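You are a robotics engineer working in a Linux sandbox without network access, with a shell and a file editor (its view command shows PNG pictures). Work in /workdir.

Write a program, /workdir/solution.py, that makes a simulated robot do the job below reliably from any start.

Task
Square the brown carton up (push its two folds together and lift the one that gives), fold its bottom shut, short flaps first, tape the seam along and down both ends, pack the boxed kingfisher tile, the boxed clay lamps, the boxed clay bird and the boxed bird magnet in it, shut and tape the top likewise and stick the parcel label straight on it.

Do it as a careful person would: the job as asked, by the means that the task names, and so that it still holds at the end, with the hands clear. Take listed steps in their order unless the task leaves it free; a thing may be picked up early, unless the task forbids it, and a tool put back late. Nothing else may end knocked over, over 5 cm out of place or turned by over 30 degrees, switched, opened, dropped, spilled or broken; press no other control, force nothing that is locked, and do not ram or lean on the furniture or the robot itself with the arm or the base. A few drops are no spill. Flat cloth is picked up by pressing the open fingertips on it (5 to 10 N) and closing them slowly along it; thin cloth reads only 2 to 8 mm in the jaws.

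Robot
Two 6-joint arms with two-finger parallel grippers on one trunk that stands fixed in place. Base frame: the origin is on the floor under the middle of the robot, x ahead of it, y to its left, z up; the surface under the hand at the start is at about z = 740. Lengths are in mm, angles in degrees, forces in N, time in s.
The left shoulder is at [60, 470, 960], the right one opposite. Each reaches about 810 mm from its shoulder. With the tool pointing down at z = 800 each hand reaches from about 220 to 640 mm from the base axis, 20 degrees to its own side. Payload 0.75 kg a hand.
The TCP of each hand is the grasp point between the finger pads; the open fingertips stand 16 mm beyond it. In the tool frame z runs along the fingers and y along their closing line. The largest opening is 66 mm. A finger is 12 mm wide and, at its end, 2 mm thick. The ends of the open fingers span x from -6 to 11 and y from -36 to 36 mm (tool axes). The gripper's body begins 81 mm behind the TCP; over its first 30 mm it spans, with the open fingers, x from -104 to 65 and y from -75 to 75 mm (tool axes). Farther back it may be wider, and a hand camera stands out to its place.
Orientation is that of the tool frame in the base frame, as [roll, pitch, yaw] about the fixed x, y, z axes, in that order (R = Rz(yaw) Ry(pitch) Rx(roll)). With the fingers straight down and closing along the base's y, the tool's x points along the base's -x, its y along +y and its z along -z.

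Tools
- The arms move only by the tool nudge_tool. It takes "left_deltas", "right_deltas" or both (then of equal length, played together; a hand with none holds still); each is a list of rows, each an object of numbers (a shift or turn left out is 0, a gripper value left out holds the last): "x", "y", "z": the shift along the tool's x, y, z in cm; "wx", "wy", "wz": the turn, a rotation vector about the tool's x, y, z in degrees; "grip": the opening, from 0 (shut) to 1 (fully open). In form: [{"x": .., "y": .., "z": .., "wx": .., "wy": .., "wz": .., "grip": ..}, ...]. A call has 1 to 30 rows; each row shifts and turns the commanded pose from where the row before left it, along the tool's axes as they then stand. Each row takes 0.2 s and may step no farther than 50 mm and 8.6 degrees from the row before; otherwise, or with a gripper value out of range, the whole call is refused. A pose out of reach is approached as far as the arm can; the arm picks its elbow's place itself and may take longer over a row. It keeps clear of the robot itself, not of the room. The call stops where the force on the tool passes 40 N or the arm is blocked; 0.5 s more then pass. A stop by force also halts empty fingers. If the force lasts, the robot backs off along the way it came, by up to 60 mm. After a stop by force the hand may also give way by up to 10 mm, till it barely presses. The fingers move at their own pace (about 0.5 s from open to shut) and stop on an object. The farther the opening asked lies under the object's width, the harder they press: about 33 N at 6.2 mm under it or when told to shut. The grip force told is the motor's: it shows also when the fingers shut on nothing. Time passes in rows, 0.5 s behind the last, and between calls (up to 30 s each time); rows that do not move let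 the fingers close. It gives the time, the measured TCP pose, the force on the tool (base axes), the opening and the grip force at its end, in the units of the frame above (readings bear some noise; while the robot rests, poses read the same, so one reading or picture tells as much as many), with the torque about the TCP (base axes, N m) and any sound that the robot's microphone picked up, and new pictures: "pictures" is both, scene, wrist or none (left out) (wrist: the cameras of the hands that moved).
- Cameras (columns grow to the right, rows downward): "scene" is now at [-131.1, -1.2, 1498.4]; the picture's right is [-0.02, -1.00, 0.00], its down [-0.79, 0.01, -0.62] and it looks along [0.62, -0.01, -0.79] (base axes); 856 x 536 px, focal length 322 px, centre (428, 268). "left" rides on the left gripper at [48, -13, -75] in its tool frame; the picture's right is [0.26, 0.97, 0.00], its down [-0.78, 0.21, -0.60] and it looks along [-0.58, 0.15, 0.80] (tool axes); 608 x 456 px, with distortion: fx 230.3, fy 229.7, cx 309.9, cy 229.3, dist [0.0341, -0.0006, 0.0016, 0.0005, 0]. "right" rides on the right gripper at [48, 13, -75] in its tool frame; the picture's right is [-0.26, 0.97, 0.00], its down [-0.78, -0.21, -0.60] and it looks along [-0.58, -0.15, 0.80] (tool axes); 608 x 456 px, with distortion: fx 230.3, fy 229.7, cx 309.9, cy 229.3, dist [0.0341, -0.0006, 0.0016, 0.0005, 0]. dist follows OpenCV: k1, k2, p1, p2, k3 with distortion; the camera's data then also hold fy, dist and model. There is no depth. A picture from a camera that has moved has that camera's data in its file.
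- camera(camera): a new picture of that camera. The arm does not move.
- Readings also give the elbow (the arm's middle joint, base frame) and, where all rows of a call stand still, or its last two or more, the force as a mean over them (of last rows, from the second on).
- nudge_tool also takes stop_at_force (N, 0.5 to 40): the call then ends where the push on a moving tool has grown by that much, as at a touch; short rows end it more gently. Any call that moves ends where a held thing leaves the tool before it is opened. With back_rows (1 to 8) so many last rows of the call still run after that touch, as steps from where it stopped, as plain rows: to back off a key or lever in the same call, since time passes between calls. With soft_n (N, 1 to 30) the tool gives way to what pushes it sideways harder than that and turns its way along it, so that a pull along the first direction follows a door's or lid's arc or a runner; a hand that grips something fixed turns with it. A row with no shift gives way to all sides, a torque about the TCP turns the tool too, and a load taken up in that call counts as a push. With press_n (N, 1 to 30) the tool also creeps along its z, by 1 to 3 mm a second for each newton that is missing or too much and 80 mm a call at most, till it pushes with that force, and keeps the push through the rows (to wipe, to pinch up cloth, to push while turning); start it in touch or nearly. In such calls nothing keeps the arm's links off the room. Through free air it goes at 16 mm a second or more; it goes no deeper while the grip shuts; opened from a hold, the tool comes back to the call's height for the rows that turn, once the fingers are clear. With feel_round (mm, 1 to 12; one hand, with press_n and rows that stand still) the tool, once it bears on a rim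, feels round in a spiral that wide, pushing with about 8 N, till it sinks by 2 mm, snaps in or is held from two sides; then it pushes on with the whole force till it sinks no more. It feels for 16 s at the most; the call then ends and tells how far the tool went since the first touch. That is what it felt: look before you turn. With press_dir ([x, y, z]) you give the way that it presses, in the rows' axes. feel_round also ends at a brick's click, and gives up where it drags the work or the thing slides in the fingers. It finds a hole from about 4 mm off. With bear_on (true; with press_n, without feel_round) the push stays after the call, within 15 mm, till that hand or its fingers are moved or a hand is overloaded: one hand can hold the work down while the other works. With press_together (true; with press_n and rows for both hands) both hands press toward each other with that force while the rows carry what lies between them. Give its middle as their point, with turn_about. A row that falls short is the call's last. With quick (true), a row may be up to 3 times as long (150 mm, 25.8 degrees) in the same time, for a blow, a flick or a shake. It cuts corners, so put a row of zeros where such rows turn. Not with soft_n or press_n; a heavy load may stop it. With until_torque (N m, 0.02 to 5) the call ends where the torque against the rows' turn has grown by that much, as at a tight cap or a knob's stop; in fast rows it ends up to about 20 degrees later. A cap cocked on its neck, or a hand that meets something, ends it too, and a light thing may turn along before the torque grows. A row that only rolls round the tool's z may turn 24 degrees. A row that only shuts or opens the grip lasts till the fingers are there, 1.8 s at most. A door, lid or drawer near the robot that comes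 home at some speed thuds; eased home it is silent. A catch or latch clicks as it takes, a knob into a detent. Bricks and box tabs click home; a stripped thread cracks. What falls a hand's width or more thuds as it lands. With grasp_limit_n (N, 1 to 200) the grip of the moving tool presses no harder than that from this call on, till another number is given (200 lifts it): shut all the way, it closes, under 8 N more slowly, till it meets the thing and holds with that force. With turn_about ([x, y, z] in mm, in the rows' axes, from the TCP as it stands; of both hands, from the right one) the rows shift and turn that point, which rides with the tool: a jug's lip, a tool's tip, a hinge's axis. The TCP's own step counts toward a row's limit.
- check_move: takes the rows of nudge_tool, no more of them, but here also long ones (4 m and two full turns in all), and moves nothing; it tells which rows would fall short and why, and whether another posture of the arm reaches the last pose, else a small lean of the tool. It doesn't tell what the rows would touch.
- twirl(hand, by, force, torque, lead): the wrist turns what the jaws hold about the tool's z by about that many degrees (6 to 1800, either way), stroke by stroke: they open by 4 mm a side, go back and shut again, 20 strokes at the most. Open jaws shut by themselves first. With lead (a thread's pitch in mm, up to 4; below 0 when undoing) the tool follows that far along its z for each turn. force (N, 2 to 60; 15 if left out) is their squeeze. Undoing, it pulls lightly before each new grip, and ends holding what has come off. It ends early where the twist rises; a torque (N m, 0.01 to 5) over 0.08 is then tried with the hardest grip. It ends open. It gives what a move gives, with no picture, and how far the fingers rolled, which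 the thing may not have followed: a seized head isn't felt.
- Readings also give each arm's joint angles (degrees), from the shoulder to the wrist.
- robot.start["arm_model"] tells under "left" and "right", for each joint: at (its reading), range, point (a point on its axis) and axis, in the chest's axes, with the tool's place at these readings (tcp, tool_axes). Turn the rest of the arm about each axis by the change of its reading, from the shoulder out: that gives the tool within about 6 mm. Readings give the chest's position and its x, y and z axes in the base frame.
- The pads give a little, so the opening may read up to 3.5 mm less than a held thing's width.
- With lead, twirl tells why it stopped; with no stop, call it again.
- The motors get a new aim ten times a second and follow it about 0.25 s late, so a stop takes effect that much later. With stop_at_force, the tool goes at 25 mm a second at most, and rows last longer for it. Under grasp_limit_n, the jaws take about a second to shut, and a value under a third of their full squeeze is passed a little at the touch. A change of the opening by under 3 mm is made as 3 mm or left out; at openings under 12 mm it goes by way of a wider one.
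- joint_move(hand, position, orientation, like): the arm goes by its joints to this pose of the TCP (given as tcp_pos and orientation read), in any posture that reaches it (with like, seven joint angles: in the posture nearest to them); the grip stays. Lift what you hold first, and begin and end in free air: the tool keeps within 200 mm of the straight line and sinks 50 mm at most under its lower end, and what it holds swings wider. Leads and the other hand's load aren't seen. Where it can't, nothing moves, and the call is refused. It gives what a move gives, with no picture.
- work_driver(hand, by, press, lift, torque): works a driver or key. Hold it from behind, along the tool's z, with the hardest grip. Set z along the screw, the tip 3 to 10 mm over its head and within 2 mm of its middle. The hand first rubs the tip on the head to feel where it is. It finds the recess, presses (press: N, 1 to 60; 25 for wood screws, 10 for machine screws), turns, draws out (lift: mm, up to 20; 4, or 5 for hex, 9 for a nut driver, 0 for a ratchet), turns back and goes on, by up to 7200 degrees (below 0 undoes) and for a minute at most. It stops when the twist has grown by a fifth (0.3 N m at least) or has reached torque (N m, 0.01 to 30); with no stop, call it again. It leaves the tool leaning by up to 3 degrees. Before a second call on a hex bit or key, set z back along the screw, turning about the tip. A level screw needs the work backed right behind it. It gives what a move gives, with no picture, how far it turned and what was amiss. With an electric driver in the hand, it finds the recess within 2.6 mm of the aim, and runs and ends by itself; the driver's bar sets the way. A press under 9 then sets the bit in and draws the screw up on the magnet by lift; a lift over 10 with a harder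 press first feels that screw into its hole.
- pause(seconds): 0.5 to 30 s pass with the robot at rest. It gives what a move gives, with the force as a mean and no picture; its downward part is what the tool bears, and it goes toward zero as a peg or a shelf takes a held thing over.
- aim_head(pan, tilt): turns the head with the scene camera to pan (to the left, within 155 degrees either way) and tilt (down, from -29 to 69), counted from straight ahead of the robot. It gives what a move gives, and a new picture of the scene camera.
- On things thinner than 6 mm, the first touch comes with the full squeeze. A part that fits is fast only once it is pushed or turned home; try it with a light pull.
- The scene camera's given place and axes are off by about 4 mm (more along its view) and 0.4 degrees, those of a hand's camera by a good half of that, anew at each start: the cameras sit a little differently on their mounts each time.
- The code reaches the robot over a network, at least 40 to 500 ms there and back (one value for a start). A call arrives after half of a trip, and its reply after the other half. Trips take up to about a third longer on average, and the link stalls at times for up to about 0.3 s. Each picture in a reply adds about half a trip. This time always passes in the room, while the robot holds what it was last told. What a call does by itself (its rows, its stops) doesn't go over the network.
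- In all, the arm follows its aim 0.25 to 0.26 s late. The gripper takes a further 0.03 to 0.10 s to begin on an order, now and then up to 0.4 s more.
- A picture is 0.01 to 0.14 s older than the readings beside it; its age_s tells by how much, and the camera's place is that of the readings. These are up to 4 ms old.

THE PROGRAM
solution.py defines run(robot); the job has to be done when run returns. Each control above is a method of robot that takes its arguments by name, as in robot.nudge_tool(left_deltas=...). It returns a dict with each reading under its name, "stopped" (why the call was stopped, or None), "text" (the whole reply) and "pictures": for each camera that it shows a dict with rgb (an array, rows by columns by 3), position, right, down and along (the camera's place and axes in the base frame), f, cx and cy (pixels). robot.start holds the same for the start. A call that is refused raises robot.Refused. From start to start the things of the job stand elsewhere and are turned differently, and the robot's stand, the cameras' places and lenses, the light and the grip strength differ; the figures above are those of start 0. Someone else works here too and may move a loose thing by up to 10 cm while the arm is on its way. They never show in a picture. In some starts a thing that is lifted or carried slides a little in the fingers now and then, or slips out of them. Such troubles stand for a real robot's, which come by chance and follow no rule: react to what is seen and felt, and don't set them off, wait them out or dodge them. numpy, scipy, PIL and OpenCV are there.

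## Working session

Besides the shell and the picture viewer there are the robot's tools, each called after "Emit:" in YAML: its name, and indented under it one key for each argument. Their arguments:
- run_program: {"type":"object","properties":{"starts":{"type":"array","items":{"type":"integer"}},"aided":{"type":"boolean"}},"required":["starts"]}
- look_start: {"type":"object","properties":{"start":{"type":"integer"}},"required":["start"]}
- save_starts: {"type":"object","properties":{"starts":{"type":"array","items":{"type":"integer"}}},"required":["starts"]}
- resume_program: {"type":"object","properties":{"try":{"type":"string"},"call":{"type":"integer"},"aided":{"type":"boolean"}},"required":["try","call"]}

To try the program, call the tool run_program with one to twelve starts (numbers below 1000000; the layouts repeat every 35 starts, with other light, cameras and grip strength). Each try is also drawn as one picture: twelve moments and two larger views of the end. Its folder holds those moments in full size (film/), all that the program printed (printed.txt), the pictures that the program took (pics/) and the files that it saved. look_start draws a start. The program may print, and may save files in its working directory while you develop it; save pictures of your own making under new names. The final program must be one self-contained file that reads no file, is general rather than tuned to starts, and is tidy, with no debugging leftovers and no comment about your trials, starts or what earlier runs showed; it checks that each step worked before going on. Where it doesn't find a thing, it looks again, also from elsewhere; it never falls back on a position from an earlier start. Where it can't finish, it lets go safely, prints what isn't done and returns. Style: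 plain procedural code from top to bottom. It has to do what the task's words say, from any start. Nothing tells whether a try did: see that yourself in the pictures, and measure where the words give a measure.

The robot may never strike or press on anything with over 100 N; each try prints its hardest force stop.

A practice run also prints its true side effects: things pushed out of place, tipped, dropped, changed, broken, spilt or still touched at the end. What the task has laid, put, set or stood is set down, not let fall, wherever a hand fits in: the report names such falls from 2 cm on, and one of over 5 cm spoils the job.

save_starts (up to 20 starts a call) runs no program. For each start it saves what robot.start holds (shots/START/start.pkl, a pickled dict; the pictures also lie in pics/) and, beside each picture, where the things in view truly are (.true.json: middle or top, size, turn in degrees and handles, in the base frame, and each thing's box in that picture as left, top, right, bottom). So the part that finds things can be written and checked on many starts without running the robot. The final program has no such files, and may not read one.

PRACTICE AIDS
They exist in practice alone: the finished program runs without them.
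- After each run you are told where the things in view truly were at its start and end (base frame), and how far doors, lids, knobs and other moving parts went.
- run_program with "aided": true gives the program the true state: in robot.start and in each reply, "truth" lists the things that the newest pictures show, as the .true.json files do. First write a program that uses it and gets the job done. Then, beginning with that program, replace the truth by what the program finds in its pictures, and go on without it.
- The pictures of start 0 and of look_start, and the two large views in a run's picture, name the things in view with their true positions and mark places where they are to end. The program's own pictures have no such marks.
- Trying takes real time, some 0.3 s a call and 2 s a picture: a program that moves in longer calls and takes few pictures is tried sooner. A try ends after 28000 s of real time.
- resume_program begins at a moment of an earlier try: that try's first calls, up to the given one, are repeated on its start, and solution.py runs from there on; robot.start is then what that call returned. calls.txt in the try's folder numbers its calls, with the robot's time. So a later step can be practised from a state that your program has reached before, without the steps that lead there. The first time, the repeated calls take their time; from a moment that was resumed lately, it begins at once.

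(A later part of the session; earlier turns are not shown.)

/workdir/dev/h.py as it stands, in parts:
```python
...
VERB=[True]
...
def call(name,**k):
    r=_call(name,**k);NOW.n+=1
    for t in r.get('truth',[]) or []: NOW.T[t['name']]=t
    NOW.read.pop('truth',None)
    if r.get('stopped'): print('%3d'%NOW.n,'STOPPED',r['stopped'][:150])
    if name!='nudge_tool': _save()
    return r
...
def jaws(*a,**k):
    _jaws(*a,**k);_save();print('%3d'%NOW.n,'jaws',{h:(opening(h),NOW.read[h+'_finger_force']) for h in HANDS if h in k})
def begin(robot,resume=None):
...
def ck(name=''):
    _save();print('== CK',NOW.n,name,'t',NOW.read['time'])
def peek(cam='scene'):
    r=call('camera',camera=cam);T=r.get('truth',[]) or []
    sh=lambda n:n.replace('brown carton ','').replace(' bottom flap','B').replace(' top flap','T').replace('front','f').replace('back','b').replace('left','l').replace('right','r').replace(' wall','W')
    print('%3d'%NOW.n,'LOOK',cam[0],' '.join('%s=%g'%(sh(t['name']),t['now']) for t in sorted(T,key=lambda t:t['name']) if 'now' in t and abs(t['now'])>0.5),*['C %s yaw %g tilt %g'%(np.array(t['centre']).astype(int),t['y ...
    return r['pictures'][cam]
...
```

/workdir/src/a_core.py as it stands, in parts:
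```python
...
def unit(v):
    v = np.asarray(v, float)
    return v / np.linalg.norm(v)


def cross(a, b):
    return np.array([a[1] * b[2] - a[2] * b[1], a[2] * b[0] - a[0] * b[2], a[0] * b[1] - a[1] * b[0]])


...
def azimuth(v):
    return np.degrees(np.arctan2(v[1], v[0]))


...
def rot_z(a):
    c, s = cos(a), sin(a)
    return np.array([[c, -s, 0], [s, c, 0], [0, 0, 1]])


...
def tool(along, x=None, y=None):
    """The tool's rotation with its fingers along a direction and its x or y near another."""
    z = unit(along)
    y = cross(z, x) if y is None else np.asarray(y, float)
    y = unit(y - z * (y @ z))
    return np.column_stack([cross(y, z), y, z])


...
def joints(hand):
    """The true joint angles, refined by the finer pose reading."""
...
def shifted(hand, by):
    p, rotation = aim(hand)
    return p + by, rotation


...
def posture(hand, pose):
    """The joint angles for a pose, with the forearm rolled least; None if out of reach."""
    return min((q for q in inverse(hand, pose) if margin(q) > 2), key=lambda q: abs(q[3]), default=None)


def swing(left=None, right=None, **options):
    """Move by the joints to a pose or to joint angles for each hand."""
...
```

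Emit:
resume_program:
  try: "runs/030_start1"
  call: 73
  aided: true

```text
start 1: the program crashed; ended at 97 s after 3 calls; force stops 0; side effects: none; picture: runs/031_start1/film.png
truly, at the start (base frame, mm): brown carton middle [426.0, 110.0, 742.0], turned -88.0 degrees; boxed kingfisher tile middle [507.0, 516.0, 765.0], turned 157.0 degrees; brown carton inside top [382.0, 109.0, 818.0], turned -88.0 degrees; boxed clay lamps middle [310.0, 370.0, 767.0], turned 96.0 degrees; boxed clay bird middle [347.0, 485.0, 770.0], turned -3.0 degrees; boxed bird magnet middle [396.0, 339.0, 763.0], turned 55.0 degrees; parcel label middle [429.0, -378.0, 827.0], turned -92.0 degrees; brown carton back bottom flap middle [343.0, -43.0, 751.0], turned to 0.0 degrees (shut 90.0, open 0.0); brown carton back wall middle [432.0, -40.0, 751.0], turned to 178.0 degrees (shut 90.0, open 0.0); brown carton front bottom flap middle [338.0, 107.0, 742.0], turned to 0.0 degrees (shut 90.0, open 0.0); brown carton left bottom flap middle [340.0, 137.0, 748.0], turned to 0.0 degrees (shut 90.0, open 0.0); brown carton left wall middle [425.0, 140.0, 748.0], turned to 2.0 degrees (shut 90.0, open 0.0); brown carton back top flap middle [521.0, -36.0, 751.0], turned to 0.0 degrees (shut 90.0, open 0.0); brown carton front top flap middle [515.0, 114.0, 742.0], turned to 0.0 degrees (shut 90.0, open 0.0); brown carton left top flap middle [510.0, 144.0, 748.0], turned to 0.0 degrees (shut 90.0, open 0.0); order ware board middle [430.0, 384.0, 746.0], turned -88.0 degrees
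truly, at the end (base frame, mm): brown carton middle [354.0, -11.0, 866.0], turned -33.0 degrees; boxed kingfisher tile middle [509.0, 518.0, 765.0], turned 156.0 degrees; brown carton inside top [396.0, 53.0, 911.0], turned -33.0 degrees; boxed clay lamps middle [310.0, 373.0, 767.0], turned 95.0 degrees; boxed clay bird middle [349.0, 489.0, 770.0], turned -4.0 degrees; boxed bird magnet middle [396.0, 342.0, 763.0], turned 54.0 degrees; parcel label middle [429.0, -378.0, 827.0], turned -92.0 degrees; brown carton left bottom flap middle [316.0, 105.0, 951.0], turned to -0.1 degrees (shut 90.0, open 0.0); brown carton right bottom flap middle [494.0, -13.0, 951.0], turned to 0.5 degrees (shut 90.0, open 0.0); brown carton right wall middle [494.0, -13.0, 866.0], turned to 81.6 degrees (shut 90.0, open 0.0); brown carton left wall middle [316.0, 105.0, 866.0], turned to 81.6 degrees (shut 90.0, open 0.0); brown carton front bottom flap middle [354.0, -11.0, 955.0], turned to 1.2 degrees (shut 90.0, open 0.0); brown carton back bottom flap middle [455.0, 103.0, 955.0], turned to 1.1 degrees (shut 90.0, open 0.0); brown carton back wall middle [456.0, 104.0, 866.0], turned to 98.4 degrees (shut 90.0, open 0.0); brown carton right top flap middle [494.0, -13.0, 782.0], turned to -0.0 degrees (shut 90.0, open 0.0); brown carton left top flap middle [316.0, 105.0, 782.0], turned to 0.0 degrees (shut 90.0, open 0.0)
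truly, parts that move: brown carton back bottom flap turns from 90 (shut) to 0 (open) degrees: 0 at the start, 0 to 1.1 on the way, 1.1 at the end; brown carton back wall turns from 90 (shut) to 0 (open) degrees: 178 at the start, 57.5 to 178 on the way, 98.4 at the end; brown carton front bottom flap turns from 90 (shut) to 0 (open) degrees: 0 at the start, 0 to 2.2 on the way, 1.2 at the end; brown carton left bottom flap turns from 90 (shut) to 0 (open) degrees: 0 at the start, -1.7 to 2.1 on the way, -0.1 at the end; brown carton left wall turns from 90 (shut) to 0 (open) degrees: 2 at the start, 2 to 122.5 on the way, 81.6 at the end; brown carton back top flap turns from 90 (shut) to 0 (open) degrees: 0 at the start, 0 to 0 on the way, 0 at the end; brown carton front top flap turns from 90 (shut) to 0 (open) degrees: 0 at the start, 0 to 0 on the way, 0 at the end; brown carton left top flap turns from 90 (shut) to 0 (open) degrees: 0 at the start, 0 to 0 on the way, 0 at the end
 74 l tip [316.9 105.5 965.7] miss [ 1.  -0.2  2.7] F [0.8 0.3 5.3] g 2.6 | r tip [485.9 -26.7 961.5] miss [ 1.8 -1.  -1.5] F [7.5 7.5 1.9] g 3.1
 75 LOOK s bB=1.1 bW=94.1 fB=1.2 lW=85.9 rW=85.9 C [356 -15 866] yaw -35 tilt 89
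 76 jaws {'left': (29.7, 0.0), 'right': (30.1, 0.1)}
Traceback (most recent call last):
  File "solution.py", line 23, in run
    go(*[shifted(h,Z*70) for h in HANDS]);peek();jaws(left=0,right=0)
    ~~^^^^^^^^^^^^^^^^^^^^^^^^^^^^^^^^^^^
  File "/workdir/src/a_core.py", line 268, in go
    raise Failed("a pose is out of reach")
<run_path>.Failed: a pose is out of reach
```

```bash
cd /workdir && python3 - <<'E'
s=open('solution.py').read()
s=s.replace("go(*[shifted(h,Z*70) for h in HANDS]);peek()","go(*[shifted(h,-aim(h)[1][:,2]*70) for h in HANDS]);peek()")
open('solution.py','w').write(s)
E
```

```text
(no output)
```

Emit:
resume_program:
  try: "runs/030_start1"
  call: 73
  aided: true

```text
start 1: the program crashed; ended at 100 s after 6 calls; force stops 0; side effects: none; picture: runs/032_start1/film.png
truly, at the start (base frame, mm): brown carton middle [426.0, 110.0, 742.0], turned -88.0 degrees; boxed kingfisher tile middle [507.0, 516.0, 765.0], turned 157.0 degrees; brown carton inside top [382.0, 109.0, 818.0], turned -88.0 degrees; boxed clay lamps middle [310.0, 370.0, 767.0], turned 96.0 degrees; boxed clay bird middle [347.0, 485.0, 770.0], turned -3.0 degrees; boxed bird magnet middle [396.0, 339.0, 763.0], turned 55.0 degrees; parcel label middle [429.0, -378.0, 827.0], turned -92.0 degrees; brown carton back bottom flap middle [343.0, -43.0, 751.0], turned to 0.0 degrees (shut 90.0, open 0.0); brown carton back wall middle [432.0, -40.0, 751.0], turned to 178.0 degrees (shut 90.0, open 0.0); brown carton front bottom flap middle [338.0, 107.0, 742.0], turned to 0.0 degrees (shut 90.0, open 0.0); brown carton left bottom flap middle [340.0, 137.0, 748.0], turned to 0.0 degrees (shut 90.0, open 0.0); brown carton left wall middle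 [425.0, 140.0, 748.0], turned to 2.0 degrees (shut 90.0, open 0.0); brown carton back top flap middle [521.0, -36.0, 751.0], turned to 0.0 degrees (shut 90.0, open 0.0); brown carton front top flap middle [515.0, 114.0, 742.0], turned to 0.0 degrees (shut 90.0, open 0.0); brown carton left top flap middle [510.0, 144.0, 748.0], turned to 0.0 degrees (shut 90.0, open 0.0); order ware board middle [430.0, 384.0, 746.0], turned -88.0 degrees
truly, at the end (base frame, mm): brown carton middle [354.0, -11.0, 866.0], turned -33.0 degrees; boxed kingfisher tile middle [509.0, 518.0, 765.0], turned 156.0 degrees; brown carton inside top [396.0, 53.0, 911.0], turned -33.0 degrees; boxed clay lamps middle [310.0, 373.0, 767.0], turned 95.0 degrees; boxed clay bird middle [349.0, 489.0, 770.0], turned -4.0 degrees; boxed bird magnet middle [396.0, 342.0, 763.0], turned 54.0 degrees; parcel label middle [429.0, -378.0, 827.0], turned -92.0 degrees; brown carton left bottom flap middle [316.0, 105.0, 951.0], turned to -0.1 degrees (shut 90.0, open 0.0); brown carton right bottom flap middle [494.0, -13.0, 951.0], turned to 0.5 degrees (shut 90.0, open 0.0); brown carton back bottom flap middle [455.0, 103.0, 955.0], turned to 1.1 degrees (shut 90.0, open 0.0); brown carton front bottom flap middle [354.0, -11.0, 955.0], turned to 1.2 degrees (shut 90.0, open 0.0); brown carton left wall middle [316.0, 105.0, 866.0], turned to 81.6 degrees (shut 90.0, open 0.0); brown carton right wall middle [494.0, -13.0, 866.0], turned to 81.6 degrees (shut 90.0, open 0.0); brown carton back wall middle [456.0, 104.0, 866.0], turned to 98.4 degrees (shut 90.0, open 0.0); brown carton left top flap middle [316.0, 105.0, 782.0], turned to 0.0 degrees (shut 90.0, open 0.0); brown carton right top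 flap middle [494.0, -13.0, 782.0], turned to -0.0 degrees (shut 90.0, open 0.0)
truly, parts that move: brown carton back bottom flap turns from 90 (shut) to 0 (open) degrees: 0 at the start, 0 to 1.1 on the way, 1.1 at the end; brown carton back wall turns from 90 (shut) to 0 (open) degrees: 178 at the start, 94.1 to 178 on the way, 98.4 at the end; brown carton front bottom flap turns from 90 (shut) to 0 (open) degrees: 0 at the start, 0 to 1.2 on the way, 1.2 at the end; brown carton left bottom flap turns from 90 (shut) to 0 (open) degrees: 0 at the start, -0.1 to 0.9 on the way, -0.1 at the end; brown carton left wall turns from 90 (shut) to 0 (open) degrees: 2 at the start, 2 to 85.9 on the way, 81.6 at the end; brown carton back top flap turns from 90 (shut) to 0 (open) degrees: 0 at the start, 0 to 0 on the way, 0 at the end; brown carton front top flap turns from 90 (shut) to 0 (open) degrees: 0 at the start, 0 to 0 on the way, 0 at the end; brown carton left top flap turns from 90 (shut) to 0 (open) degrees: 0 at the start, 0 to 0 on the way, 0 at the end
 74 l tip [316.9 105.5 965.7] miss [ 1.  -0.2  2.7] F [0.8 0.3 5.3] g 2.6 | r tip [485.9 -26.7 961.5] miss [ 1.8 -1.  -1.5] F [7.5 7.5 1.9] g 3.1
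 75 LOOK s bB=1.1 bW=94.1 fB=1.2 lW=85.9 rW=85.9 C [356 -15 866] yaw -35 tilt 89
 76 jaws {'left': (29.7, 0.0), 'right': (30.1, 0.1)}
 77 l tip [ 341.8  136.7 1018. ] miss [ 1.2 -0.7 -2.4] F [-0.5  0.4 -2.6] g 29.7 | r tip [ 470.5  -44.3 1025.4] miss [ 1.1  0.3 -3.3] F [ 0.4  0.2 -2.5] g 30.1
 78 LOOK s bB=1.1 bW=98.4 fB=1.2 lW=81.6 rW=81.6 C [354 -11 866] yaw -33 tilt 90
 79 jaws {'left': (0.0, 26.1), 'right': (0.0, 25.3)}
== CK 79 standing t 100.1
brown carton back bottom flap [456.0, 104.0, 917.0] [455.0, 103.0, 955.0] [[483.0, 84.0, 985.0]]
brown carton front bottom flap [354.0, -11.0, 917.0] [354.0, -11.0, 955.0] [[326.0, 8.0, 985.0]]
brown carton left bottom flap [316.0, 105.0, 913.0] [316.0, 105.0, 951.0] [[331.0, 123.0, 981.0]]
brown carton right bottom flap [494.0, -13.0, 913.0] [494.0, -13.0, 951.0] [[477.0, -30.0, 981.0]]
Traceback (most recent call last):
  File "solution.py", line 29, in run
    fold(C,{'left':-e,'right':e},105,[(0,15,30,45,60),(75,90),(105,122)])
    ~~~~^^^^^^^^^^^^^^^^^^^^^^^^^^^^^^^^^^^^^^^^^^^^^^^^^^^^^^^^^^^^^^^^^
  File "solution.py", line 12, in fold
    swing(*[P(h,30,125) for h in HANDS]);print(joints('left'),joints('right'))
    ~~~~~^^^^^^^^^^^^^^^^^^^^^^^^^^^^^^^
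  File "/workdir/src/a_core.py", line 281, in swing
    raise Failed("a pose is out of reach")
<run_path>.Failed: a pose is out of reach
```

```bash
cd /workdir && cat > dev/col.py <<'E'
# offline collision helpers (needs core in namespace)
def hand_boxes(h,w):
    B=[]
    for s in(-1,1):
        for z1,z0 in((16,8),(8,-2),(-2,-14),(-14,-28),(-28,-45),(-45,-81)):
            d=16-(z0+z1)/2;hx=min(6+d*21/73,27);yi=w/2+d*.05;yo=w/2+min(2+d*23/61,25)
            B.append(([0,s*(yi+yo)/2,(z0+z1)/2],[hx,(yo-yi)/2,(z1-z0)/2]))
    B+=[([-5,0,-95.5],[30,75,14.5]),([-85,0,-122],[25,22,23]),([-45,0,-120],[20,15,15]),([52,13*MIRROR[h],-87],[13,15,13]),([0,0,-170],[35,35,62])]
    return np.array([b[0] for b in B],float),np.array([b[1] for b in B],float)
def clear(h,pose,w,pts,skip=0):
    c,s=hand_boxes(h,w)
    if skip: k=c[:,2]<16-skip;c,s=c[k],s[k]
    q=(pts-pose[0])@pose[1];d=np.abs(q[:,None]-c)-s
    return (np.linalg.norm(np.maximum(d,0),axis=2)+np.minimum(d.max(2),0)).min()
def hand_pts(h,pose,w):
    c,s=hand_boxes(h,w);g=np.array([[a,b,d] for a in(-1,0,1) for b in(-1,-.5,0,.5,1) for d in(-1,0,1)])
    return (c[:,None]+s[:,None]*g).reshape(-1,3)@pose[1].T+pose[0]
def plate(o,a,b,step=8):
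    A=np.linspace(0,1,int(np.linalg.norm(a)/step)+2);Bq=np.linspace(0,1,int(np.linalg.norm(b)/step)+2)
    return (o+A[:,None,None]*a+Bq[None,:,None]*b).reshape(-1,3)
def carton_pts(C,e,short=None,long=None,walls=True):
    # C: centre at long-hinge height; flap angles 0 = upright, 90 = shut
    m=cross(Z,e);P=[]
    for o,t,half,wd,a,dz in((e,m,107,75,short,-4),(-e,m,107,75,short,-4),(m,e,77,105,long,0),(-m,e,77,105,long,0)):
        if walls: P.append(plate(C+o*half-t*wd+Z*dz,2*wd*t,-Z*97))
        if a is not None: P.append(plate(C+o*half-t*(wd-3)+Z*dz,2*(wd-3)*t,76*(Z*cos(a)-o*sin(a))))
    return np.vstack(P)
def lean(az,tilt,roll=0):
    o=rot_z(az)@X
    return tool(-o*sin(tilt)-Z*cos(tilt),x=o*cos(tilt)-Z*sin(tilt))@rot_z(roll)
def reach(h,pose):
    return np.linalg.norm(pose[0]-pose[1][:,2]*WRIST_TO_TCP-SHOULDER[h])
E
cat > tmp/s1.py <<'E'
exec(open('/workdir/dev/h.py').read());exec(open('/workdir/dev/col.py').read())
C=np.array([405,46,917.]);e=unit([178,-118,0]);m=cross(Z,e)
def search(h,o,half,dz,kind,off=0):
    t=cross(Z,o);res=[]
    P=lambda oo,z:C+o*(half+oo)+Z*(z+dz)+t*off
    way=[(P(25,95),0),(P(25,48),0)]+[(P(-48*sin(a)+5.5*cos(a),48*cos(a)+4.5*sin(a)),a) for a in (30,60,90,122)]
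    obs=[carton_pts(C,e,a,0) if kind=='s' else carton_pts(C,e,90,a) for _,a in way]
    for az in range(-180,180,15):
        for tilt in(15,25,35,45,55):
            for roll in(-90,-45,0,45,90):
                R=lean(az,tilt,roll);ps=[at(p,R,TIP) for p,_ in way]
                if max(reach(h,p) for p in ps)>590: continue
                qs=[posture(h,p) for p in ps]
                if any(q is None for q in qs) or min(abs(q[4]) for q in qs)<15: continue
                res.append((min(clear(h,p,0,ob,skip=30) for p,ob in zip(ps,obs)),az,tilt,roll,max(reach(h,p) for p in ps)))
    res.sort(reverse=True);print(h,kind,off,[tuple(int(v) for v in r) for r in res[:6]])
search('left',-e,105,-4,'s');search('right',e,105,-4,'s');search('right',e,105,-4,'s',25)
search('left',m,75,0,'l');search('right',-m,75,0,'l')
E
time python3 tmp/s1.py
```

```text
left s 0 [(9, 135, 15, 45, 468), (7, 150, 25, -90, 438), (7, 150, 15, -90, 472), (7, -180, 15, -90, 490), (7, 150, 15, -45, 472), (6, 165, 15, -90, 480)]
right s 0 [(-12, -90, 45, 45, 575), (-12, -120, 35, -90, 563), (-12, -120, 35, -45, 563), (-12, -120, 35, 90, 563), (-13, -120, 35, 0, 563), (-13, -120, 35, 45, 563)]
right s 25 [(-9, -150, 35, 0, 585), (-10, -150, 35, -45, 585), (-11, -135, 35, 0, 580), (-11, -120, 35, 0, 585), (-12, -90, 55, 90, 575), (-12, -90, 55, 45, 575)]
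left l 0 [(13, 60, 15, -90, 580), (13, 60, 15, 90, 580), (13, 60, 15, 0, 580), (12, 90, 15, -45, 555), (12, 90, 15, 45, 555), (10, 75, 15, 0, 567)]
right l 0 [(13, -120, 15, -90, 564), (13, -120, 15, 90, 564), (13, -120, 15, 0, 564), (12, -135, 15, 0, 565), (12, -135, 15, 90, 565), (12, -135, 15, -90, 565)]
real	0m15.891s
user	0m13.434s
sys	0m2.598s
```

```bash
cd /workdir && cat > solution.py <<'E'
exec(open('/workdir/dev/h.py').read());exec(open('/workdir/dev/col.py').read())
def frame():
    T=NOW.T;g=lambda s:np.array(T['brown carton '+s]['pivot'])
    l,r=g('left bottom flap'),g('right bottom flap');return (l+r)/2,unit((r-l)*[1,1,0])
def fold(C,outs,R,half,angles,r=48):
    P=lambda h,o,z:at(C+outs[h]*(half+o)+Z*z,R[h],TIP)
    swing(*[P(h,30,105) for h in HANDS]);print(joints('left'),joints('right'))
    go(*[P(h,25,r) for h in HANDS])
    A=lambda h,a:P(h,-r*sin(a)+5.5*cos(a),r*cos(a)+4.5*sin(a))
    for part in angles:
        go(*[[A(h,a) for a in part] for h in HANDS],speed=60);peek()
    go(*[shifted(h,-aim(h)[1][:,2]*70) for h in HANDS],speed=80);peek()
    go(*[shifted(h,Z*70-aim(h)[1][:,2]*[60,60,0]) for h in HANDS])
def run(robot):
    begin(robot,('030_start1',53))
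    c,e,n=NOW.c,NOW.e,NOW.nn
    pl,G=aim('left')
    arc=lambda a:(pl+210*(sin(a)*Z+(1-cos(a))*e),G)
    go(left=[arc(a) for a in (7,14,21,28,35,43)],speed=100);peek()
    go(left=[arc(a) for a in (35,28,21,14,7,1)],speed=100);peek()
    go(right=shifted('right',Z*30+e*25),speed=60);go(left=(pl+e*8,G));pl=pl+e*8
    pr=pl+e*213.5
    ARM['right'].push_at=np.zeros(3)
    swing(right=(pr-G[:,2]*70+e*70+Z*60,G))
    go(right=(pr-G[:,2]*60,G))
    go(right=(pr,G),speed=60)
    jaws(right=0,limit=5);peek()
    ck('both')
    M0=(pl+pr)/2
    def hands(M,yaw,flip,br):
        Rz=rot_z(yaw);ee=Rz@e;nn=Rz@n
        T=lambda b:tool(nn*cos(b)-Z*sin(b),x=-Z*cos(b)-nn*sin(b))
        return (M-ee*106.75,T(35+flip)),(M+ee*106.75,T(br))
    goal=np.array([380,0,963.5])
    steps=[(M0+Z*40,0,0,35)]+[(M0+(goal-M0)*s+Z*(40*(1-s)+45*sin(180*s)+15*s),-2*s,90*s,35+35*s) for s in np.linspace(0,1,10)[1:]]
    P=[hands(*s) for s in steps]
    go([p[0] for p in P],[p[1] for p in P],speed=120,spin=30);peek()
    go(shifted('left',-Z*16),shifted('right',-Z*16),speed=40)
    jaws(left=30,right=30)
    go(*[shifted(h,-aim(h)[1][:,2]*70) for h in HANDS]);peek();jaws(left=0,right=0)
    ck('standing')
    C,e=frame();m=cross(Z,e)
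    for h in HANDS: ARM[h].push_at=TIP
    fold(C,{'left':-e,'right':e},{'left':lean(azimuth(-e),25,90),'right':lean(azimuth(e),25,-90)},105,[(0,15,30,45,60),(75,90),(105,122)])
    peek();ck('short')
    C,e=frame();m=cross(Z,e)
    fold(C+4*Z,{'left':m,'right':-m},{'left':lean(azimuth(-e)-10,38,0),'right':lean(azimuth(e)-10,38,0)},75,[(0,15,30,45,60),(75,90),(105,120)])
    peek();ck('long')
E
cat > tmp/s2.py <<'E'
exec(open('/workdir/dev/h.py').read());exec(open('/workdir/dev/col.py').read())
C=np.array([380,0,917.]);e=-Y;m=X
def test(h,o,half,dz,kind,R):
    P=lambda oo,z:C+o*(half+oo)+Z*(z+dz)
    way=[(P(30,105),0),(P(25,48),0)]+[(P(-48*sin(a)+5.5*cos(a),48*cos(a)+4.5*sin(a)),a) for a in (30,60,90,122)]
    obs=[carton_pts(C,e,a,0) if kind=='s' else carton_pts(C,e,90,a) for _,a in way]
    ps=[at(p,R,TIP) for p,_ in way]
    print(h,kind,[int(clear(h,p,0,ob,skip=30)) for p,ob in zip(ps,obs)],[int(reach(h,p)) for p in ps],posture(h,ps[0]),R[:,0])
test('left',-e,105,-4,'s',lean(90,25,90));test('right',e,105,-4,'s',lean(-90,25,-90))
test('left',-e,105,-4,'s',lean(90,25,-90));test('right',e,105,-4,'s',lean(-90,25,90))
for az,t,r in((80,38,0),(70,30,0),(70,30,-45),(70,30,45),(70,30,-90),(60,30,0)):test('left',m,75,0,'l',lean(az,t,r))
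for az,t,r in((-100,38,0),(-110,30,0),(-120,30,0)):test('right',-m,75,0,'l',lean(az,t,r))
E
python3 tmp/s2.py
```

```text
left s [68, 22, 19, 30, 12, 5] [475, 450, 474, 480, 478, 468] [  37.3    8.7   87.8   21.1   69.1 -147.8] [ 1. -0. -0.]
right s [68, 22, 19, 30, 12, 5] [475, 450, 474, 480, 478, 468] [  37.3    8.7   87.8   21.1   69.1 -147.8] [ 1.  0. -0.]
left s [68, 22, 19, 31, 13, 5] [475, 450, 474, 480, 478, 468] [37.3  8.7 87.8 21.1 69.1 32.2] [-1.  0. -0.]
right s [68, 22, 19, 31, 13, 5] [475, 450, 474, 480, 478, 468] [37.3  8.7 87.8 21.1 69.1 32.2] [-1. -0. -0.]
left l [46, 7, 2, 11, 17, -2] [607, 584, 550, 531, 518, 516] None [ 0.1  0.8 -0.6]
left l [52, 10, 8, 16, 22, 0] [641, 617, 584, 565, 552, 549] None [ 0.3  0.8 -0.5]
left l [55, 6, 3, 17, 19, -1] [641, 617, 584, 565, 552, 549] None [-0.5  0.8 -0.4]
left l [55, 6, 4, 18, 19, -1] [641, 617, 584, 565, 552, 549] None [ 0.9  0.3 -0.4]
left l [52, 9, 7, 16, 22, 1] [641, 617, 584, 565, 552, 549] None [-0.9  0.3 -0. ]
left l [54, 11, 10, 19, 22, 0] [658, 634, 601, 582, 569, 566] None [ 0.4  0.8 -0.5]
right l [46, 7, 2, 11, 17, -2] [453, 429, 449, 455, 453, 443] [ 60.5   7.   94.3  17.3  43.7 -28.3] [-0.1 -0.8 -0.6]
right l [52, 10, 8, 16, 22, 0] [479, 454, 472, 475, 472, 462] [64.2 10.2 86.7  3.6 53.3 -7.2] [-0.3 -0.8 -0.5]
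right l [54, 11, 10, 19, 22, 0] [479, 454, 470, 473, 470, 460] [66.8 10.2 86.7 -4.3 53.4  8.5] [-0.4 -0.8 -0.5]
```

```bash
cd /workdir && python3 - <<'E'
s=open('solution.py').read()
s=s.replace("{'left':lean(azimuth(-e),25,90),'right':lean(azimuth(e),25,-90)}","{'left':lean(azimuth(-e),25,-90),'right':lean(azimuth(e),25,90)}")
s=s.replace("{'left':lean(azimuth(-e)-10,38,0),'right':lean(azimuth(e)-10,38,0)}","{'left':lean(azimuth(-e)-4,43,0),'right':lean(azimuth(e)-10,40,0)}")
s=s.replace("P(h,30,105)","P(h,25,98)")
open('solution.py','w').write(s)
E
```

```text
(no output)
```

Emit:
resume_program:
  try: "runs/030_start1"
  call: 53
  aided: true

```text
start 1: the program crashed; ended at 91 s after 15 calls; force stops 0; side effects: none; picture: runs/033_start1/film.png
truly, at the start (base frame, mm): brown carton middle [426.0, 110.0, 742.0], turned -88.0 degrees; boxed kingfisher tile middle [507.0, 516.0, 765.0], turned 157.0 degrees; brown carton inside top [382.0, 109.0, 818.0], turned -88.0 degrees; boxed clay lamps middle [310.0, 370.0, 767.0], turned 96.0 degrees; boxed clay bird middle [347.0, 485.0, 770.0], turned -3.0 degrees; boxed bird magnet middle [396.0, 339.0, 763.0], turned 55.0 degrees; parcel label middle [429.0, -378.0, 827.0], turned -92.0 degrees; brown carton back bottom flap middle [343.0, -43.0, 751.0], turned to 0.0 degrees (shut 90.0, open 0.0); brown carton back wall middle [432.0, -40.0, 751.0], turned to 178.0 degrees (shut 90.0, open 0.0); brown carton front bottom flap middle [338.0, 107.0, 742.0], turned to 0.0 degrees (shut 90.0, open 0.0); brown carton left bottom flap middle [340.0, 137.0, 748.0], turned to 0.0 degrees (shut 90.0, open 0.0); brown carton left wall middle [425.0, 140.0, 748.0], turned to 2.0 degrees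 (shut 90.0, open 0.0); brown carton back top flap middle [521.0, -36.0, 751.0], turned to 0.0 degrees (shut 90.0, open 0.0); brown carton front top flap middle [515.0, 114.0, 742.0], turned to 0.0 degrees (shut 90.0, open 0.0); brown carton left top flap middle [510.0, 144.0, 748.0], turned to 0.0 degrees (shut 90.0, open 0.0); order ware board middle [430.0, 384.0, 746.0], turned -88.0 degrees
truly, at the end (base frame, mm): brown carton middle [309.0, 5.0, 866.0], turned -87.0 degrees; boxed kingfisher tile middle [507.0, 516.0, 765.0], turned 157.0 degrees; brown carton inside top [386.0, 10.0, 911.0], turned -87.0 degrees; boxed clay lamps middle [310.0, 370.0, 767.0], turned 96.0 degrees; boxed clay bird middle [347.0, 486.0, 770.0], turned -3.0 degrees; boxed bird magnet middle [396.0, 339.0, 763.0], turned 55.0 degrees; parcel label middle [429.0, -378.0, 827.0], turned -92.0 degrees; brown carton left bottom flap middle [380.0, 108.0, 951.0], turned to -0.2 degrees (shut 90.0, open 0.0); brown carton right bottom flap middle [391.0, -106.0, 951.0], turned to -1.0 degrees (shut 90.0, open 0.0); brown carton left wall middle [380.0, 108.0, 866.0], turned to 83.7 degrees (shut 90.0, open 0.0); brown carton right wall middle [392.0, -105.0, 866.0], turned to 83.7 degrees (shut 90.0, open 0.0); brown carton front bottom flap middle [310.0, 6.0, 955.0], turned to 1.1 degrees (shut 90.0, open 0.0); brown carton back bottom flap middle [462.0, -2.0, 955.0], turned to 0.6 degrees (shut 90.0, open 0.0); brown carton back wall middle [462.0, -2.0, 866.0], turned to 96.3 degrees (shut 90.0, open 0.0); brown carton right top flap middle [392.0, -105.0, 782.0], turned to -0.0 degrees (shut 90.0, open 0.0); brown carton left top flap middle [380.0, 108.0, 782.0], turned to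 0.0 degrees (shut 90.0, open 0.0)
truly, parts that move: brown carton back bottom flap turns from 90 (shut) to 0 (open) degrees: 0 at the start, 0 to 0.6 on the way, 0.6 at the end; brown carton back wall turns from 90 (shut) to 0 (open) degrees: 178 at the start, 49.5 to 178 on the way, 96.3 at the end; brown carton front bottom flap turns from 90 (shut) to 0 (open) degrees: 0 at the start, 0 to 3.4 on the way, 1.1 at the end; brown carton left bottom flap turns from 90 (shut) to 0 (open) degrees: 0 at the start, -1.7 to 2.1 on the way, -0.2 at the end; brown carton left wall turns from 90 (shut) to 0 (open) degrees: 2 at the start, 2 to 130.5 on the way, 83.7 at the end; brown carton back top flap turns from 90 (shut) to 0 (open) degrees: 0 at the start, 0 to 0 on the way, 0 at the end; brown carton front top flap turns from 90 (shut) to 0 (open) degrees: 0 at the start, 0 to 0 on the way, 0 at the end; brown carton left top flap turns from 90 (shut) to 0 (open) degrees: 0 at the start, 0 to 0 on the way, 0 at the end
 54 l tip [331.8 171.6 957.9] miss [-0.2  3.4 -2.3] F [ 0.   2.9 -3.3] g 2.6
 55 LOOK s bW=49.5 fB=0.7 lW=130.5 rW=130.5 C [434 101 811] yaw -86 tilt 42
 56 l tip [331.2 226.6 819.6] miss [ 1.1  2.1 -1.1] F [0.5 0.6 1.9] g 2.6
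 57 LOOK s bW=91.4 fB=0.7 lW=88.6 rW=88.6 C [434 128 742] yaw -86 tilt 0
 58 r tip [404.9  -8.8 919.5] miss [ 0.2  0.2 -3.5] F [ 4.7  5.  -1.4] g 66.0
 59 l tip [331.3 220.4 818.5] miss [1.  3.8 1.5] F [-2.8  5.6  8.4] g 2.9
 60 r tip [282.5 -68.3 916.3] miss [-0.3  0.4 -0.9] F [ 1.1  4.8 -2. ] g 66.0
 61 r tip [287.3   1.4 851.4] miss [-1.4 -0.1 -0.1] F [-0.5 -4.8  1. ] g 66.0
 62 r tip [338.    2.  818.3] miss [ 0.2 -1.2  1.3] F [-1.4 -4.6  1.8] g 66.0
 63 jaws {'right': (2.4, 33.5)}
 64 LOOK s bB=0.6 bW=92.1 fB=3.3 lW=87.9 rW=87.9 C [436 118 745] yaw -87 tilt 3
== CK 64 both t 82.6
 65 l tip [379.5 106.4 977.9] miss [-0.5 -0.3 -0.6] F [-8.1  6.9 -3.2] g 2.6 | r tip [ 380.2 -106.7  977.7] miss [ 0.2  0.1 -0.8] F [ 1.2  1.3 -2.3] g 3.1
 66 LOOK s bB=0.6 bW=92.2 fB=1.1 lB=-1.4 lW=87.8 rB=1.6 rW=87.8 C [312   3 871] yaw -88 tilt 85
 67 l tip [379.2 107.1 964.7] miss [-0.8  0.3  2.2] F [ 9.2 -7.1  2.8] g 2.6 | r tip [ 381.9 -107.2  969.1] miss [ 1.9 -0.5  6.6] F [2.4 2.6 8.4] g 3.3
 68 jaws {'left': (29.7, 0.0), 'right': (30.1, 0.0)}
Traceback (most recent call last):
  File "solution.py", line 40, in run
    go(*[shifted(h,-aim(h)[1][:,2]*70) for h in HANDS]);peek();jaws(left=0,right=0)
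    ~~^^^^^^^^^^^^^^^^^^^^^^^^^^^^^^^^^^^^^^^^^^^^^^^^^
  File "/workdir/src/a_core.py", line 268, in go
    raise Failed("a pose is out of reach")
<run_path>.Failed: a pose is out of reach
```

```bash
cd /workdir && python3 - <<'E'
s=open('solution.py').read()
a=s.index("    begin(robot");b=s.index("    ck('standing')")
s=s[:a]+'''    begin(robot,('033_start1',68))
    go(*[shifted(h,Z*55-X*40) for h in HANDS]);peek();jaws(left=0,right=0)
'''+s[b:]
open('solution.py','w').write(s)
E
```

```text
(no output)
```

Emit:
resume_program:
  try: "runs/033_start1"
  call: 68
  aided: true

```text
start 1: the program ran to its end; ended at 126 s after 27 calls; force stops 2, the hardest at 40 N; side effects: none; picture: runs/034_start1/film.png
truly, at the start (base frame, mm): brown carton middle [426.0, 110.0, 742.0], turned -88.0 degrees; boxed kingfisher tile middle [507.0, 516.0, 765.0], turned 157.0 degrees; brown carton inside top [382.0, 109.0, 818.0], turned -88.0 degrees; boxed clay lamps middle [310.0, 370.0, 767.0], turned 96.0 degrees; boxed clay bird middle [347.0, 485.0, 770.0], turned -3.0 degrees; boxed bird magnet middle [396.0, 339.0, 763.0], turned 55.0 degrees; parcel label middle [429.0, -378.0, 827.0], turned -92.0 degrees; brown carton back bottom flap middle [343.0, -43.0, 751.0], turned to 0.0 degrees (shut 90.0, open 0.0); brown carton back wall middle [432.0, -40.0, 751.0], turned to 178.0 degrees (shut 90.0, open 0.0); brown carton front bottom flap middle [338.0, 107.0, 742.0], turned to 0.0 degrees (shut 90.0, open 0.0); brown carton left bottom flap middle [340.0, 137.0, 748.0], turned to 0.0 degrees (shut 90.0, open 0.0); brown carton left wall middle [425.0, 140.0, 748.0], turned to 2.0 degrees (shut 90.0, open 0.0); brown carton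 back top flap middle [521.0, -36.0, 751.0], turned to 0.0 degrees (shut 90.0, open 0.0); brown carton front top flap middle [515.0, 114.0, 742.0], turned to 0.0 degrees (shut 90.0, open 0.0); brown carton left top flap middle [510.0, 144.0, 748.0], turned to 0.0 degrees (shut 90.0, open 0.0); order ware board middle [430.0, 384.0, 746.0], turned -88.0 degrees
truly, at the end (base frame, mm): brown carton middle [335.0, 10.0, 866.0], turned -67.0 degrees; boxed kingfisher tile middle [507.0, 516.0, 765.0], turned 157.0 degrees; brown carton inside top [406.0, 40.0, 911.0], turned -67.0 degrees; boxed clay lamps middle [310.0, 370.0, 767.0], turned 96.0 degrees; boxed clay bird middle [347.0, 486.0, 770.0], turned -3.0 degrees; boxed bird magnet middle [396.0, 339.0, 763.0], turned 55.0 degrees; parcel label middle [429.0, -378.0, 827.0], turned -92.0 degrees; brown carton front bottom flap middle [336.0, 10.0, 955.0], turned to 1.4 degrees (shut 90.0, open 0.0); brown carton back bottom flap middle [478.0, 64.0, 955.0], turned to 1.4 degrees (shut 90.0, open 0.0); brown carton left bottom flap middle [377.0, 105.0, 933.0], turned to 59.2 degrees (shut 90.0, open 0.0); brown carton right bottom flap middle [437.0, -31.0, 933.0], turned to 58.6 degrees (shut 90.0, open 0.0); brown carton back wall middle [479.0, 65.0, 866.0], turned to 92.3 degrees (shut 90.0, open 0.0); brown carton left wall middle [365.0, 136.0, 866.0], turned to 87.7 degrees (shut 90.0, open 0.0); brown carton right wall middle [449.0, -61.0, 866.0], turned to 87.7 degrees (shut 90.0, open 0.0); brown carton left top flap middle [365.0, 136.0, 782.0], turned to 0.0 degrees (shut 90.0, open 0.0); brown carton front top flap middle [334.0, 10.0, 778.0], turned to -1.0 degrees (shut 90.0, open 0.0)
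truly, parts that move: brown carton back bottom flap turns from 90 (shut) to 0 (open) degrees: 0 at the start, -1.5 to 5.2 on the way, 1.4 at the end; brown carton back wall turns from 90 (shut) to 0 (open) degrees: 178 at the start, 49.5 to 178 on the way, 92.3 at the end; brown carton front bottom flap turns from 90 (shut) to 0 (open) degrees: 0 at the start, -1.5 to 5.3 on the way, 1.4 at the end; brown carton left bottom flap turns from 90 (shut) to 0 (open) degrees: 0 at the start, -1.7 to 113 on the way, 59.2 at the end; brown carton left wall turns from 90 (shut) to 0 (open) degrees: 2 at the start, 2 to 130.5 on the way, 87.7 at the end; brown carton back top flap turns from 90 (shut) to 0 (open) degrees: 0 at the start, -0.4 to 3.4 on the way, 1.3 at the end; brown carton front top flap turns from 90 (shut) to 0 (open) degrees: 0 at the start, -1.3 to 1.6 on the way, -1 at the end; brown carton left top flap turns from 90 (shut) to 0 (open) degrees: 0 at the start, 0 to 0 on the way, 0 at the end
] g 0.0 | r tip [391.1 -89.  952.8] miss [ 0.   0.3 -2. ] F [ 0.3  0.6 -2.5] g 0.0
 81 LOOK s bB=-1.5 bW=92.9 fB=-1.5 lB=59.1 lW=87.1 rB=58.6 rW=87.1 C [309   1 866] yaw -88 tilt 90
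 82 l tip [ 378.6  118.1 1023.7] miss [-0.9  0.5 -1.1] F [-0.5  0.3 -2.9] g 0.0 | r tip [ 392.5 -114.4 1023.7] miss [ 0.   0.3 -1.1] F [ 0.4  0.7 -2.6] g 0.0
 83 LOOK s bB=-1.5 bW=92.9 fB=-1.5 lB=59.1 lW=87.1 rB=58.6 rW=87.1 C [309   1 866] yaw -88 tilt 90
== CK 83 short t 108.8
 84 l tip [ 485.     3.8 1014.5] miss [-1.4 -0.9 -0.5] F [-7.8  5.7 -2.6] g 0.0 | r tip [ 286.2   -4.3 1011.9] miss [-0.4 -0.6 -3.1] F [3.2 4.8 0.7] g 0.0
[ 36.7  39.1  47.6  36.5  69.6 -60.7] [ 57.6   7.5  96.4  24.2  41.7 -38.2]
 85 l tip [486.7   4.1 968.4] miss [ 0.3 -0.6  3.4] F [ 1.8 -1.4  1.9] g 0.0 | r tip [284.9  -5.  964.8] miss [-1.7 -1.2 -0.2] F [-0.2  0.5  1.5] g 0.0
 86 l tip [482.5  45.8 966. ] miss [59.8 43.8 21.1] F [30.6  8.4  9.6] g 0.0 | r tip [323.3  10.7 964.6] miss [-27.   11.7  19.7] F [-26.7 -18.9  14.9] g 0.0
 87 LOOK s bB=5.2 bT=0.9 bW=90.1 fB=5.3 fT=-1.3 lB=59.3 lW=89.9 rB=58.9 rW=89.9 C [323   7 866] yaw -72 tilt 90
 88 STOPPED stopped in row 4 (left hand): the force on the tool passed its limit at 40 N (the readings are from after the stop); the commanded pose is now the mea
 88 l tip [488.   52.2 965. ] miss [-0.  0.  0.] F [-1.6  1.9 -1.4] g 0.0 | r tip [328.4  12.5 963. ] miss [0. 0. 0.] F [-3.1 -2.9 -1.3] g 0.0
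 89 LOOK s bB=4.7 bT=1.9 bW=90.3 fB=4.7 fT=-1.2 lB=59.3 lW=89.7 rB=59 rW=89.7 C [330   9 866] yaw -70 tilt 90
 90 STOPPED stopped in row 10 (right hand): the force on the tool passed its limit at 40 N (the readings are from after the stop); the commanded pose is now the m
 90 l tip [495.4  53.1 960.8] miss [ 0. -0.  0.] F [ 0.7  0.5 -0.6] g 0.0 | r tip [332.9  15.2 960.1] miss [0. 0. 0.] F [-2.5 -2.9 -0.5] g 0.0
 91 LOOK s bB=4.5 bT=3.3 bW=90.2 fB=4.9 fT=-1.1 lB=59.4 lW=89.8 rB=58.6 rW=89.8 C [334  10 866] yaw -70 tilt 90
 92 l tip [ 483.3  102.1 1023.9] miss [-0.  -1.2 15.8] F [ 5.8 -3.2  0.2] g 0.0 | r tip [ 329.7  -31.3 1021.1] miss [ 1.6  2.1 10.8] F [ 3.3  4.3 -0.3] g 0.0
 93 LOOK s bB=1.4 bT=1.3 bW=92.3 fB=1.4 fT=-1 lB=59.2 lW=87.7 rB=58.6 rW=87.7 C [335  10 866] yaw -67 tilt 90
 94 l tip [ 469.2  148.6 1092.7] miss [-3.8  2.4 14.5] F [-0.8  0.3 -2.9] g 0.0 | r tip [ 324.7  -74.  1091.1] miss [ 0.7  1.1 10.8] F [ 0.3  0.5 -2.6] g 0.0
 95 LOOK s bB=1.4 bW=92.3 fB=1.4 fT=-1 lB=59.2 lW=87.7 rB=58.6 rW=87.7 C [335  10 866] yaw -67 tilt 90
== CK 95 long t 125.9
```

```bash
cd /workdir && head -24 runs/034_start1/printed.txt | cut -c1-200; python3 dev/sheet.py 034 scene 3 1.3 270 100 590 380
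```

```text
 69 l tip [ 339.7  106.5 1017.3] miss [-0.3 -0.2 -0.2] F [ 7.1 -6.5  1.6] g 29.7 | r tip [ 341.1 -105.6 1015.7] miss [ 1.1  1.2 -1.8] F [ 0.7  0.2 -2.3] g 30.1
 70 LOOK s bB=0.6 bW=96.3 fB=1.1 lW=83.7 rB=-1 rW=83.7 C [309   5 866] yaw -87 tilt 90
 71 jaws {'left': (0.0, 26.2), 'right': (0.0, 24.9)}
== CK 71 standing t 94.0
 72 l tip [ 377.3  132.8 1011.1] miss [-1.4  1.5  0.1] F [ 4.2 -3.4  1.1] g 0.0 | r tip [ 396.4 -127.7 1008.5] miss [ 3.1  0.6 -2.5] F [2.2 1.6 0.3] g 0.0
[38.4  8.  90.  20.  66.2 36. ] [36.4 13.  83.7 22.  70.2 28.3]
 73 l tip [378.5 131.7 959.6] miss [-0.2  0.4 -1.4] F [ 0.8 -1.   2.2] g 0.0 | r tip [ 393.2 -129.5  960.6] miss [-0.1 -1.2 -0.4] F [0.3 0.3 1.8] g 0.0
 74 l tip [384.   72.  941.2] miss [1.7 4.5 0.4] F [-4.4  9.5  2.1] g 0.0 | r tip [395.6 -69.3 943. ] miss [ 5.9 -4.7  2.1] F [-2.3 -8.3  2.8] g 0.0
 75 LOOK s bB=-1 bW=93.9 fB=-1.1 lB=53.7 lW=86.1 rB=52.8 rW=86.1 C [313   2 866] yaw -88 tilt 90
 76 l tip [384.5  60.4 922.1] miss [1.7 2.  4.6] F [0.9 2.2 6.4] g 0.0 | r tip [392.9 -57.6 922.3] miss [ 3.7 -2.2  4.8] F [ 2.1 -2.6  5.9] g 0.0
 77 LOOK s bB=-1.5 bW=92.7 fB=-1.5 lB=80.8 lW=87.3 rB=80.7 rW=87.3 C [311   0 866] yaw -88 tilt 90
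 78 l tip [383.6  61.2 896.5] miss [ 1.1 -1.6  5.1] F [ 1.6 -1.6  5.3] g 0.0 | r tip [391.  -59.  895.4] miss [1.6 0.8 4.1] F [0.9 1.3 5.1] g 0.0
 79 LOOK s bB=-1.5 bW=92.6 fB=-1.5 lB=113 lW=87.4 rB=112 rW=87.4 C [310   0 866] yaw -88 tilt 90
 80 l tip [380.5  91.4 951.7] miss [-0.4 -0.9 -3.1] F [-0.8  0.1 -2.8] g 0.0 | r tip [391.1 -89.  952.8] miss [ 0.   0.3 -2. ] F [ 0.3  0.6 -2.5] g 0.0
 81 LOOK s bB=-1.5 bW=92.9 fB=-1.5 lB=59.1 lW=87.1 rB=58.6 rW=87.1 C [309   1 866] yaw -88 tilt 90
 82 l tip [ 378.6  118.1 1023.7] miss [-0.9  0.5 -1.1] F [-0.5  0.3 -2.9] g 0.0 | r tip [ 392.5 -114.4 1023.7] miss [ 0.   0.3 -1.1] F [ 0.4  0.7 -2.6] g 0.0
 83 LOOK s bB=-1.5 bW=92.9 fB=-1.5 lB=59.1 lW=87.1 rB=58.6 rW=87.1 C [309   1 866] yaw -88 tilt 90
== CK 83 short t 108.8
 84 l tip [ 485.     3.8 1014.5] miss [-1.4 -0.9 -0.5] F [-7.8  5.7 -2.6] g 0.0 | r tip [ 286.2   -4.3 1011.9] miss [-0.4 -0.6 -3.1] F [3.2 4.8 0.7] g 0.0
[ 36.7  39.1  47.6  36.5  69.6 -60.7] [ 57.6   7.5  96.4  24.2  41.7 -38.2]
 85 l tip [486.7   4.1 968.4] miss [ 0.3 -0.6  3.4] F [ 1.8 -1.4  1.9] g 0.0 | r tip [284.9  -5.  964.8] miss [-1.7 -1.2 -0.2] F [-0.2  0.5  1.5] g 0.0
 86 l tip [482.5  45.8 966. ] miss [59.8 43.8 21.1] F [30.6  8.4  9.6] g 0.0 | r tip [323.3  10.7 964.6] miss [-27.   11.7  19.7] F [-26.7 -18.9  14.9] g 0.0
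 87 LOOK s bB=5.2 bT=0.9 bW=90.1 fB=5.3 fT=-1.3 lB=59.3 lW=89.9 rB=58.9 rW=89.9 C [323   7 866] yaw -72 tilt 90
 88 STOPPED stopped in row 4 (left hand): the force on the tool passed its limit at 40 N (the readings are from after the stop); the commanded pose is now the mea
/workdir/runs/034_start1 11
```

View /workdir/tmp/a.png

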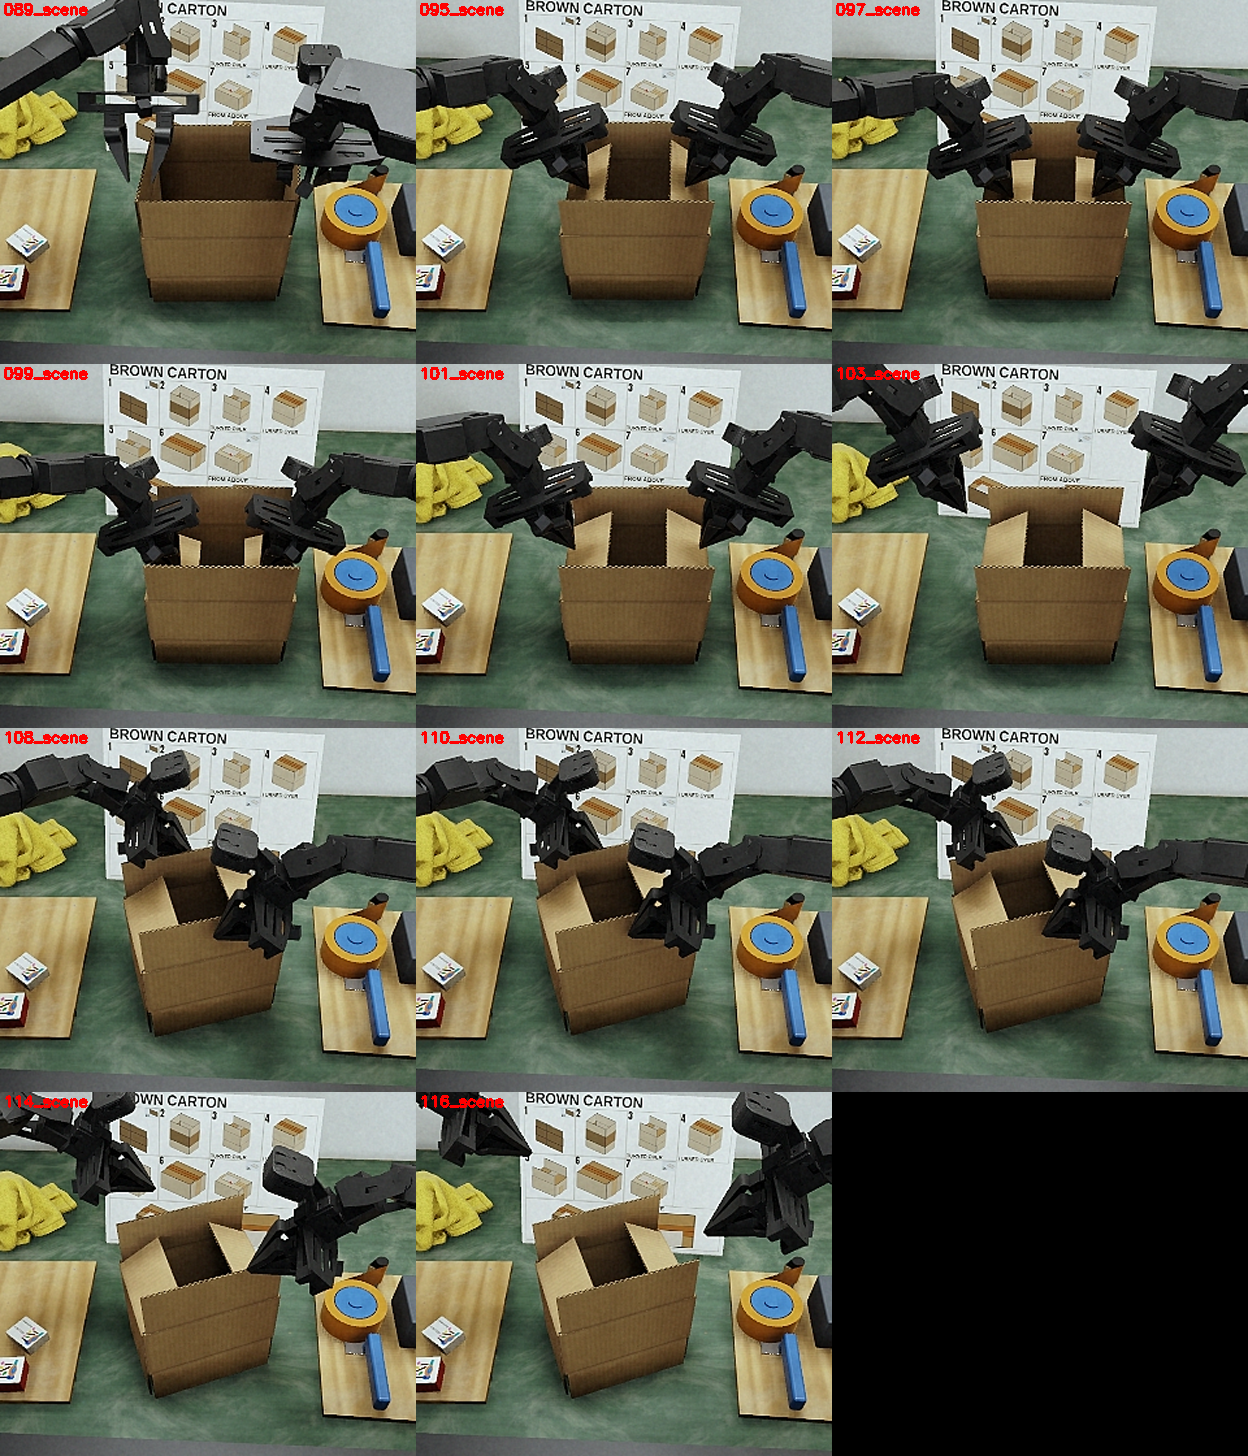

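```bash
cd /workdir && cat > solution.py <<'E'
exec(open('/workdir/dev/h.py').read());exec(open('/workdir/dev/col.py').read())
def frame():
    T=NOW.T;g=lambda s:np.array(T['brown carton '+s]['pivot'])
    l,r=g('left bottom flap'),g('right bottom flap');return (l+r)/2,unit((r-l)*[1,1,0])
def run(robot):
    begin(robot,('034_start1',83));VERB[0]=False
    C,e=frame();m=cross(Z,e);outs={'left':-e,'right':e}
    def A(h,a,tilt=None,r=48):
        o=outs[h];tilt=np.interp(a,[100,150],[25,3]) if tilt is None else tilt
        R=lean(azimuth(o),tilt,-90 if h=='left' else 90)
        return at(C+o*(105-r*sin(a)+4*cos(a))+Z*(r*cos(a)+2*sin(a)),R,TIP)
    def cyc(aL,aR,hold):
        go([A('left',a) for a in np.linspace(45,aL,7)],[A('right',a) for a in np.linspace(45,aR,7)],speed=80)
        if hold: call('pause',seconds=hold)
        peek()
        go([A('left',a) for a in np.linspace(aL,45,7)],[A('right',a) for a in np.linspace(aR,45,7)],speed=80);peek()
    cyc(120,120,0);cyc(120,135,0);cyc(120,135,10);cyc(120,150,0);cyc(120,150,20);cyc(140,162,0)
    call('pause',seconds=20);peek()
E
```

```text
(no output)
```

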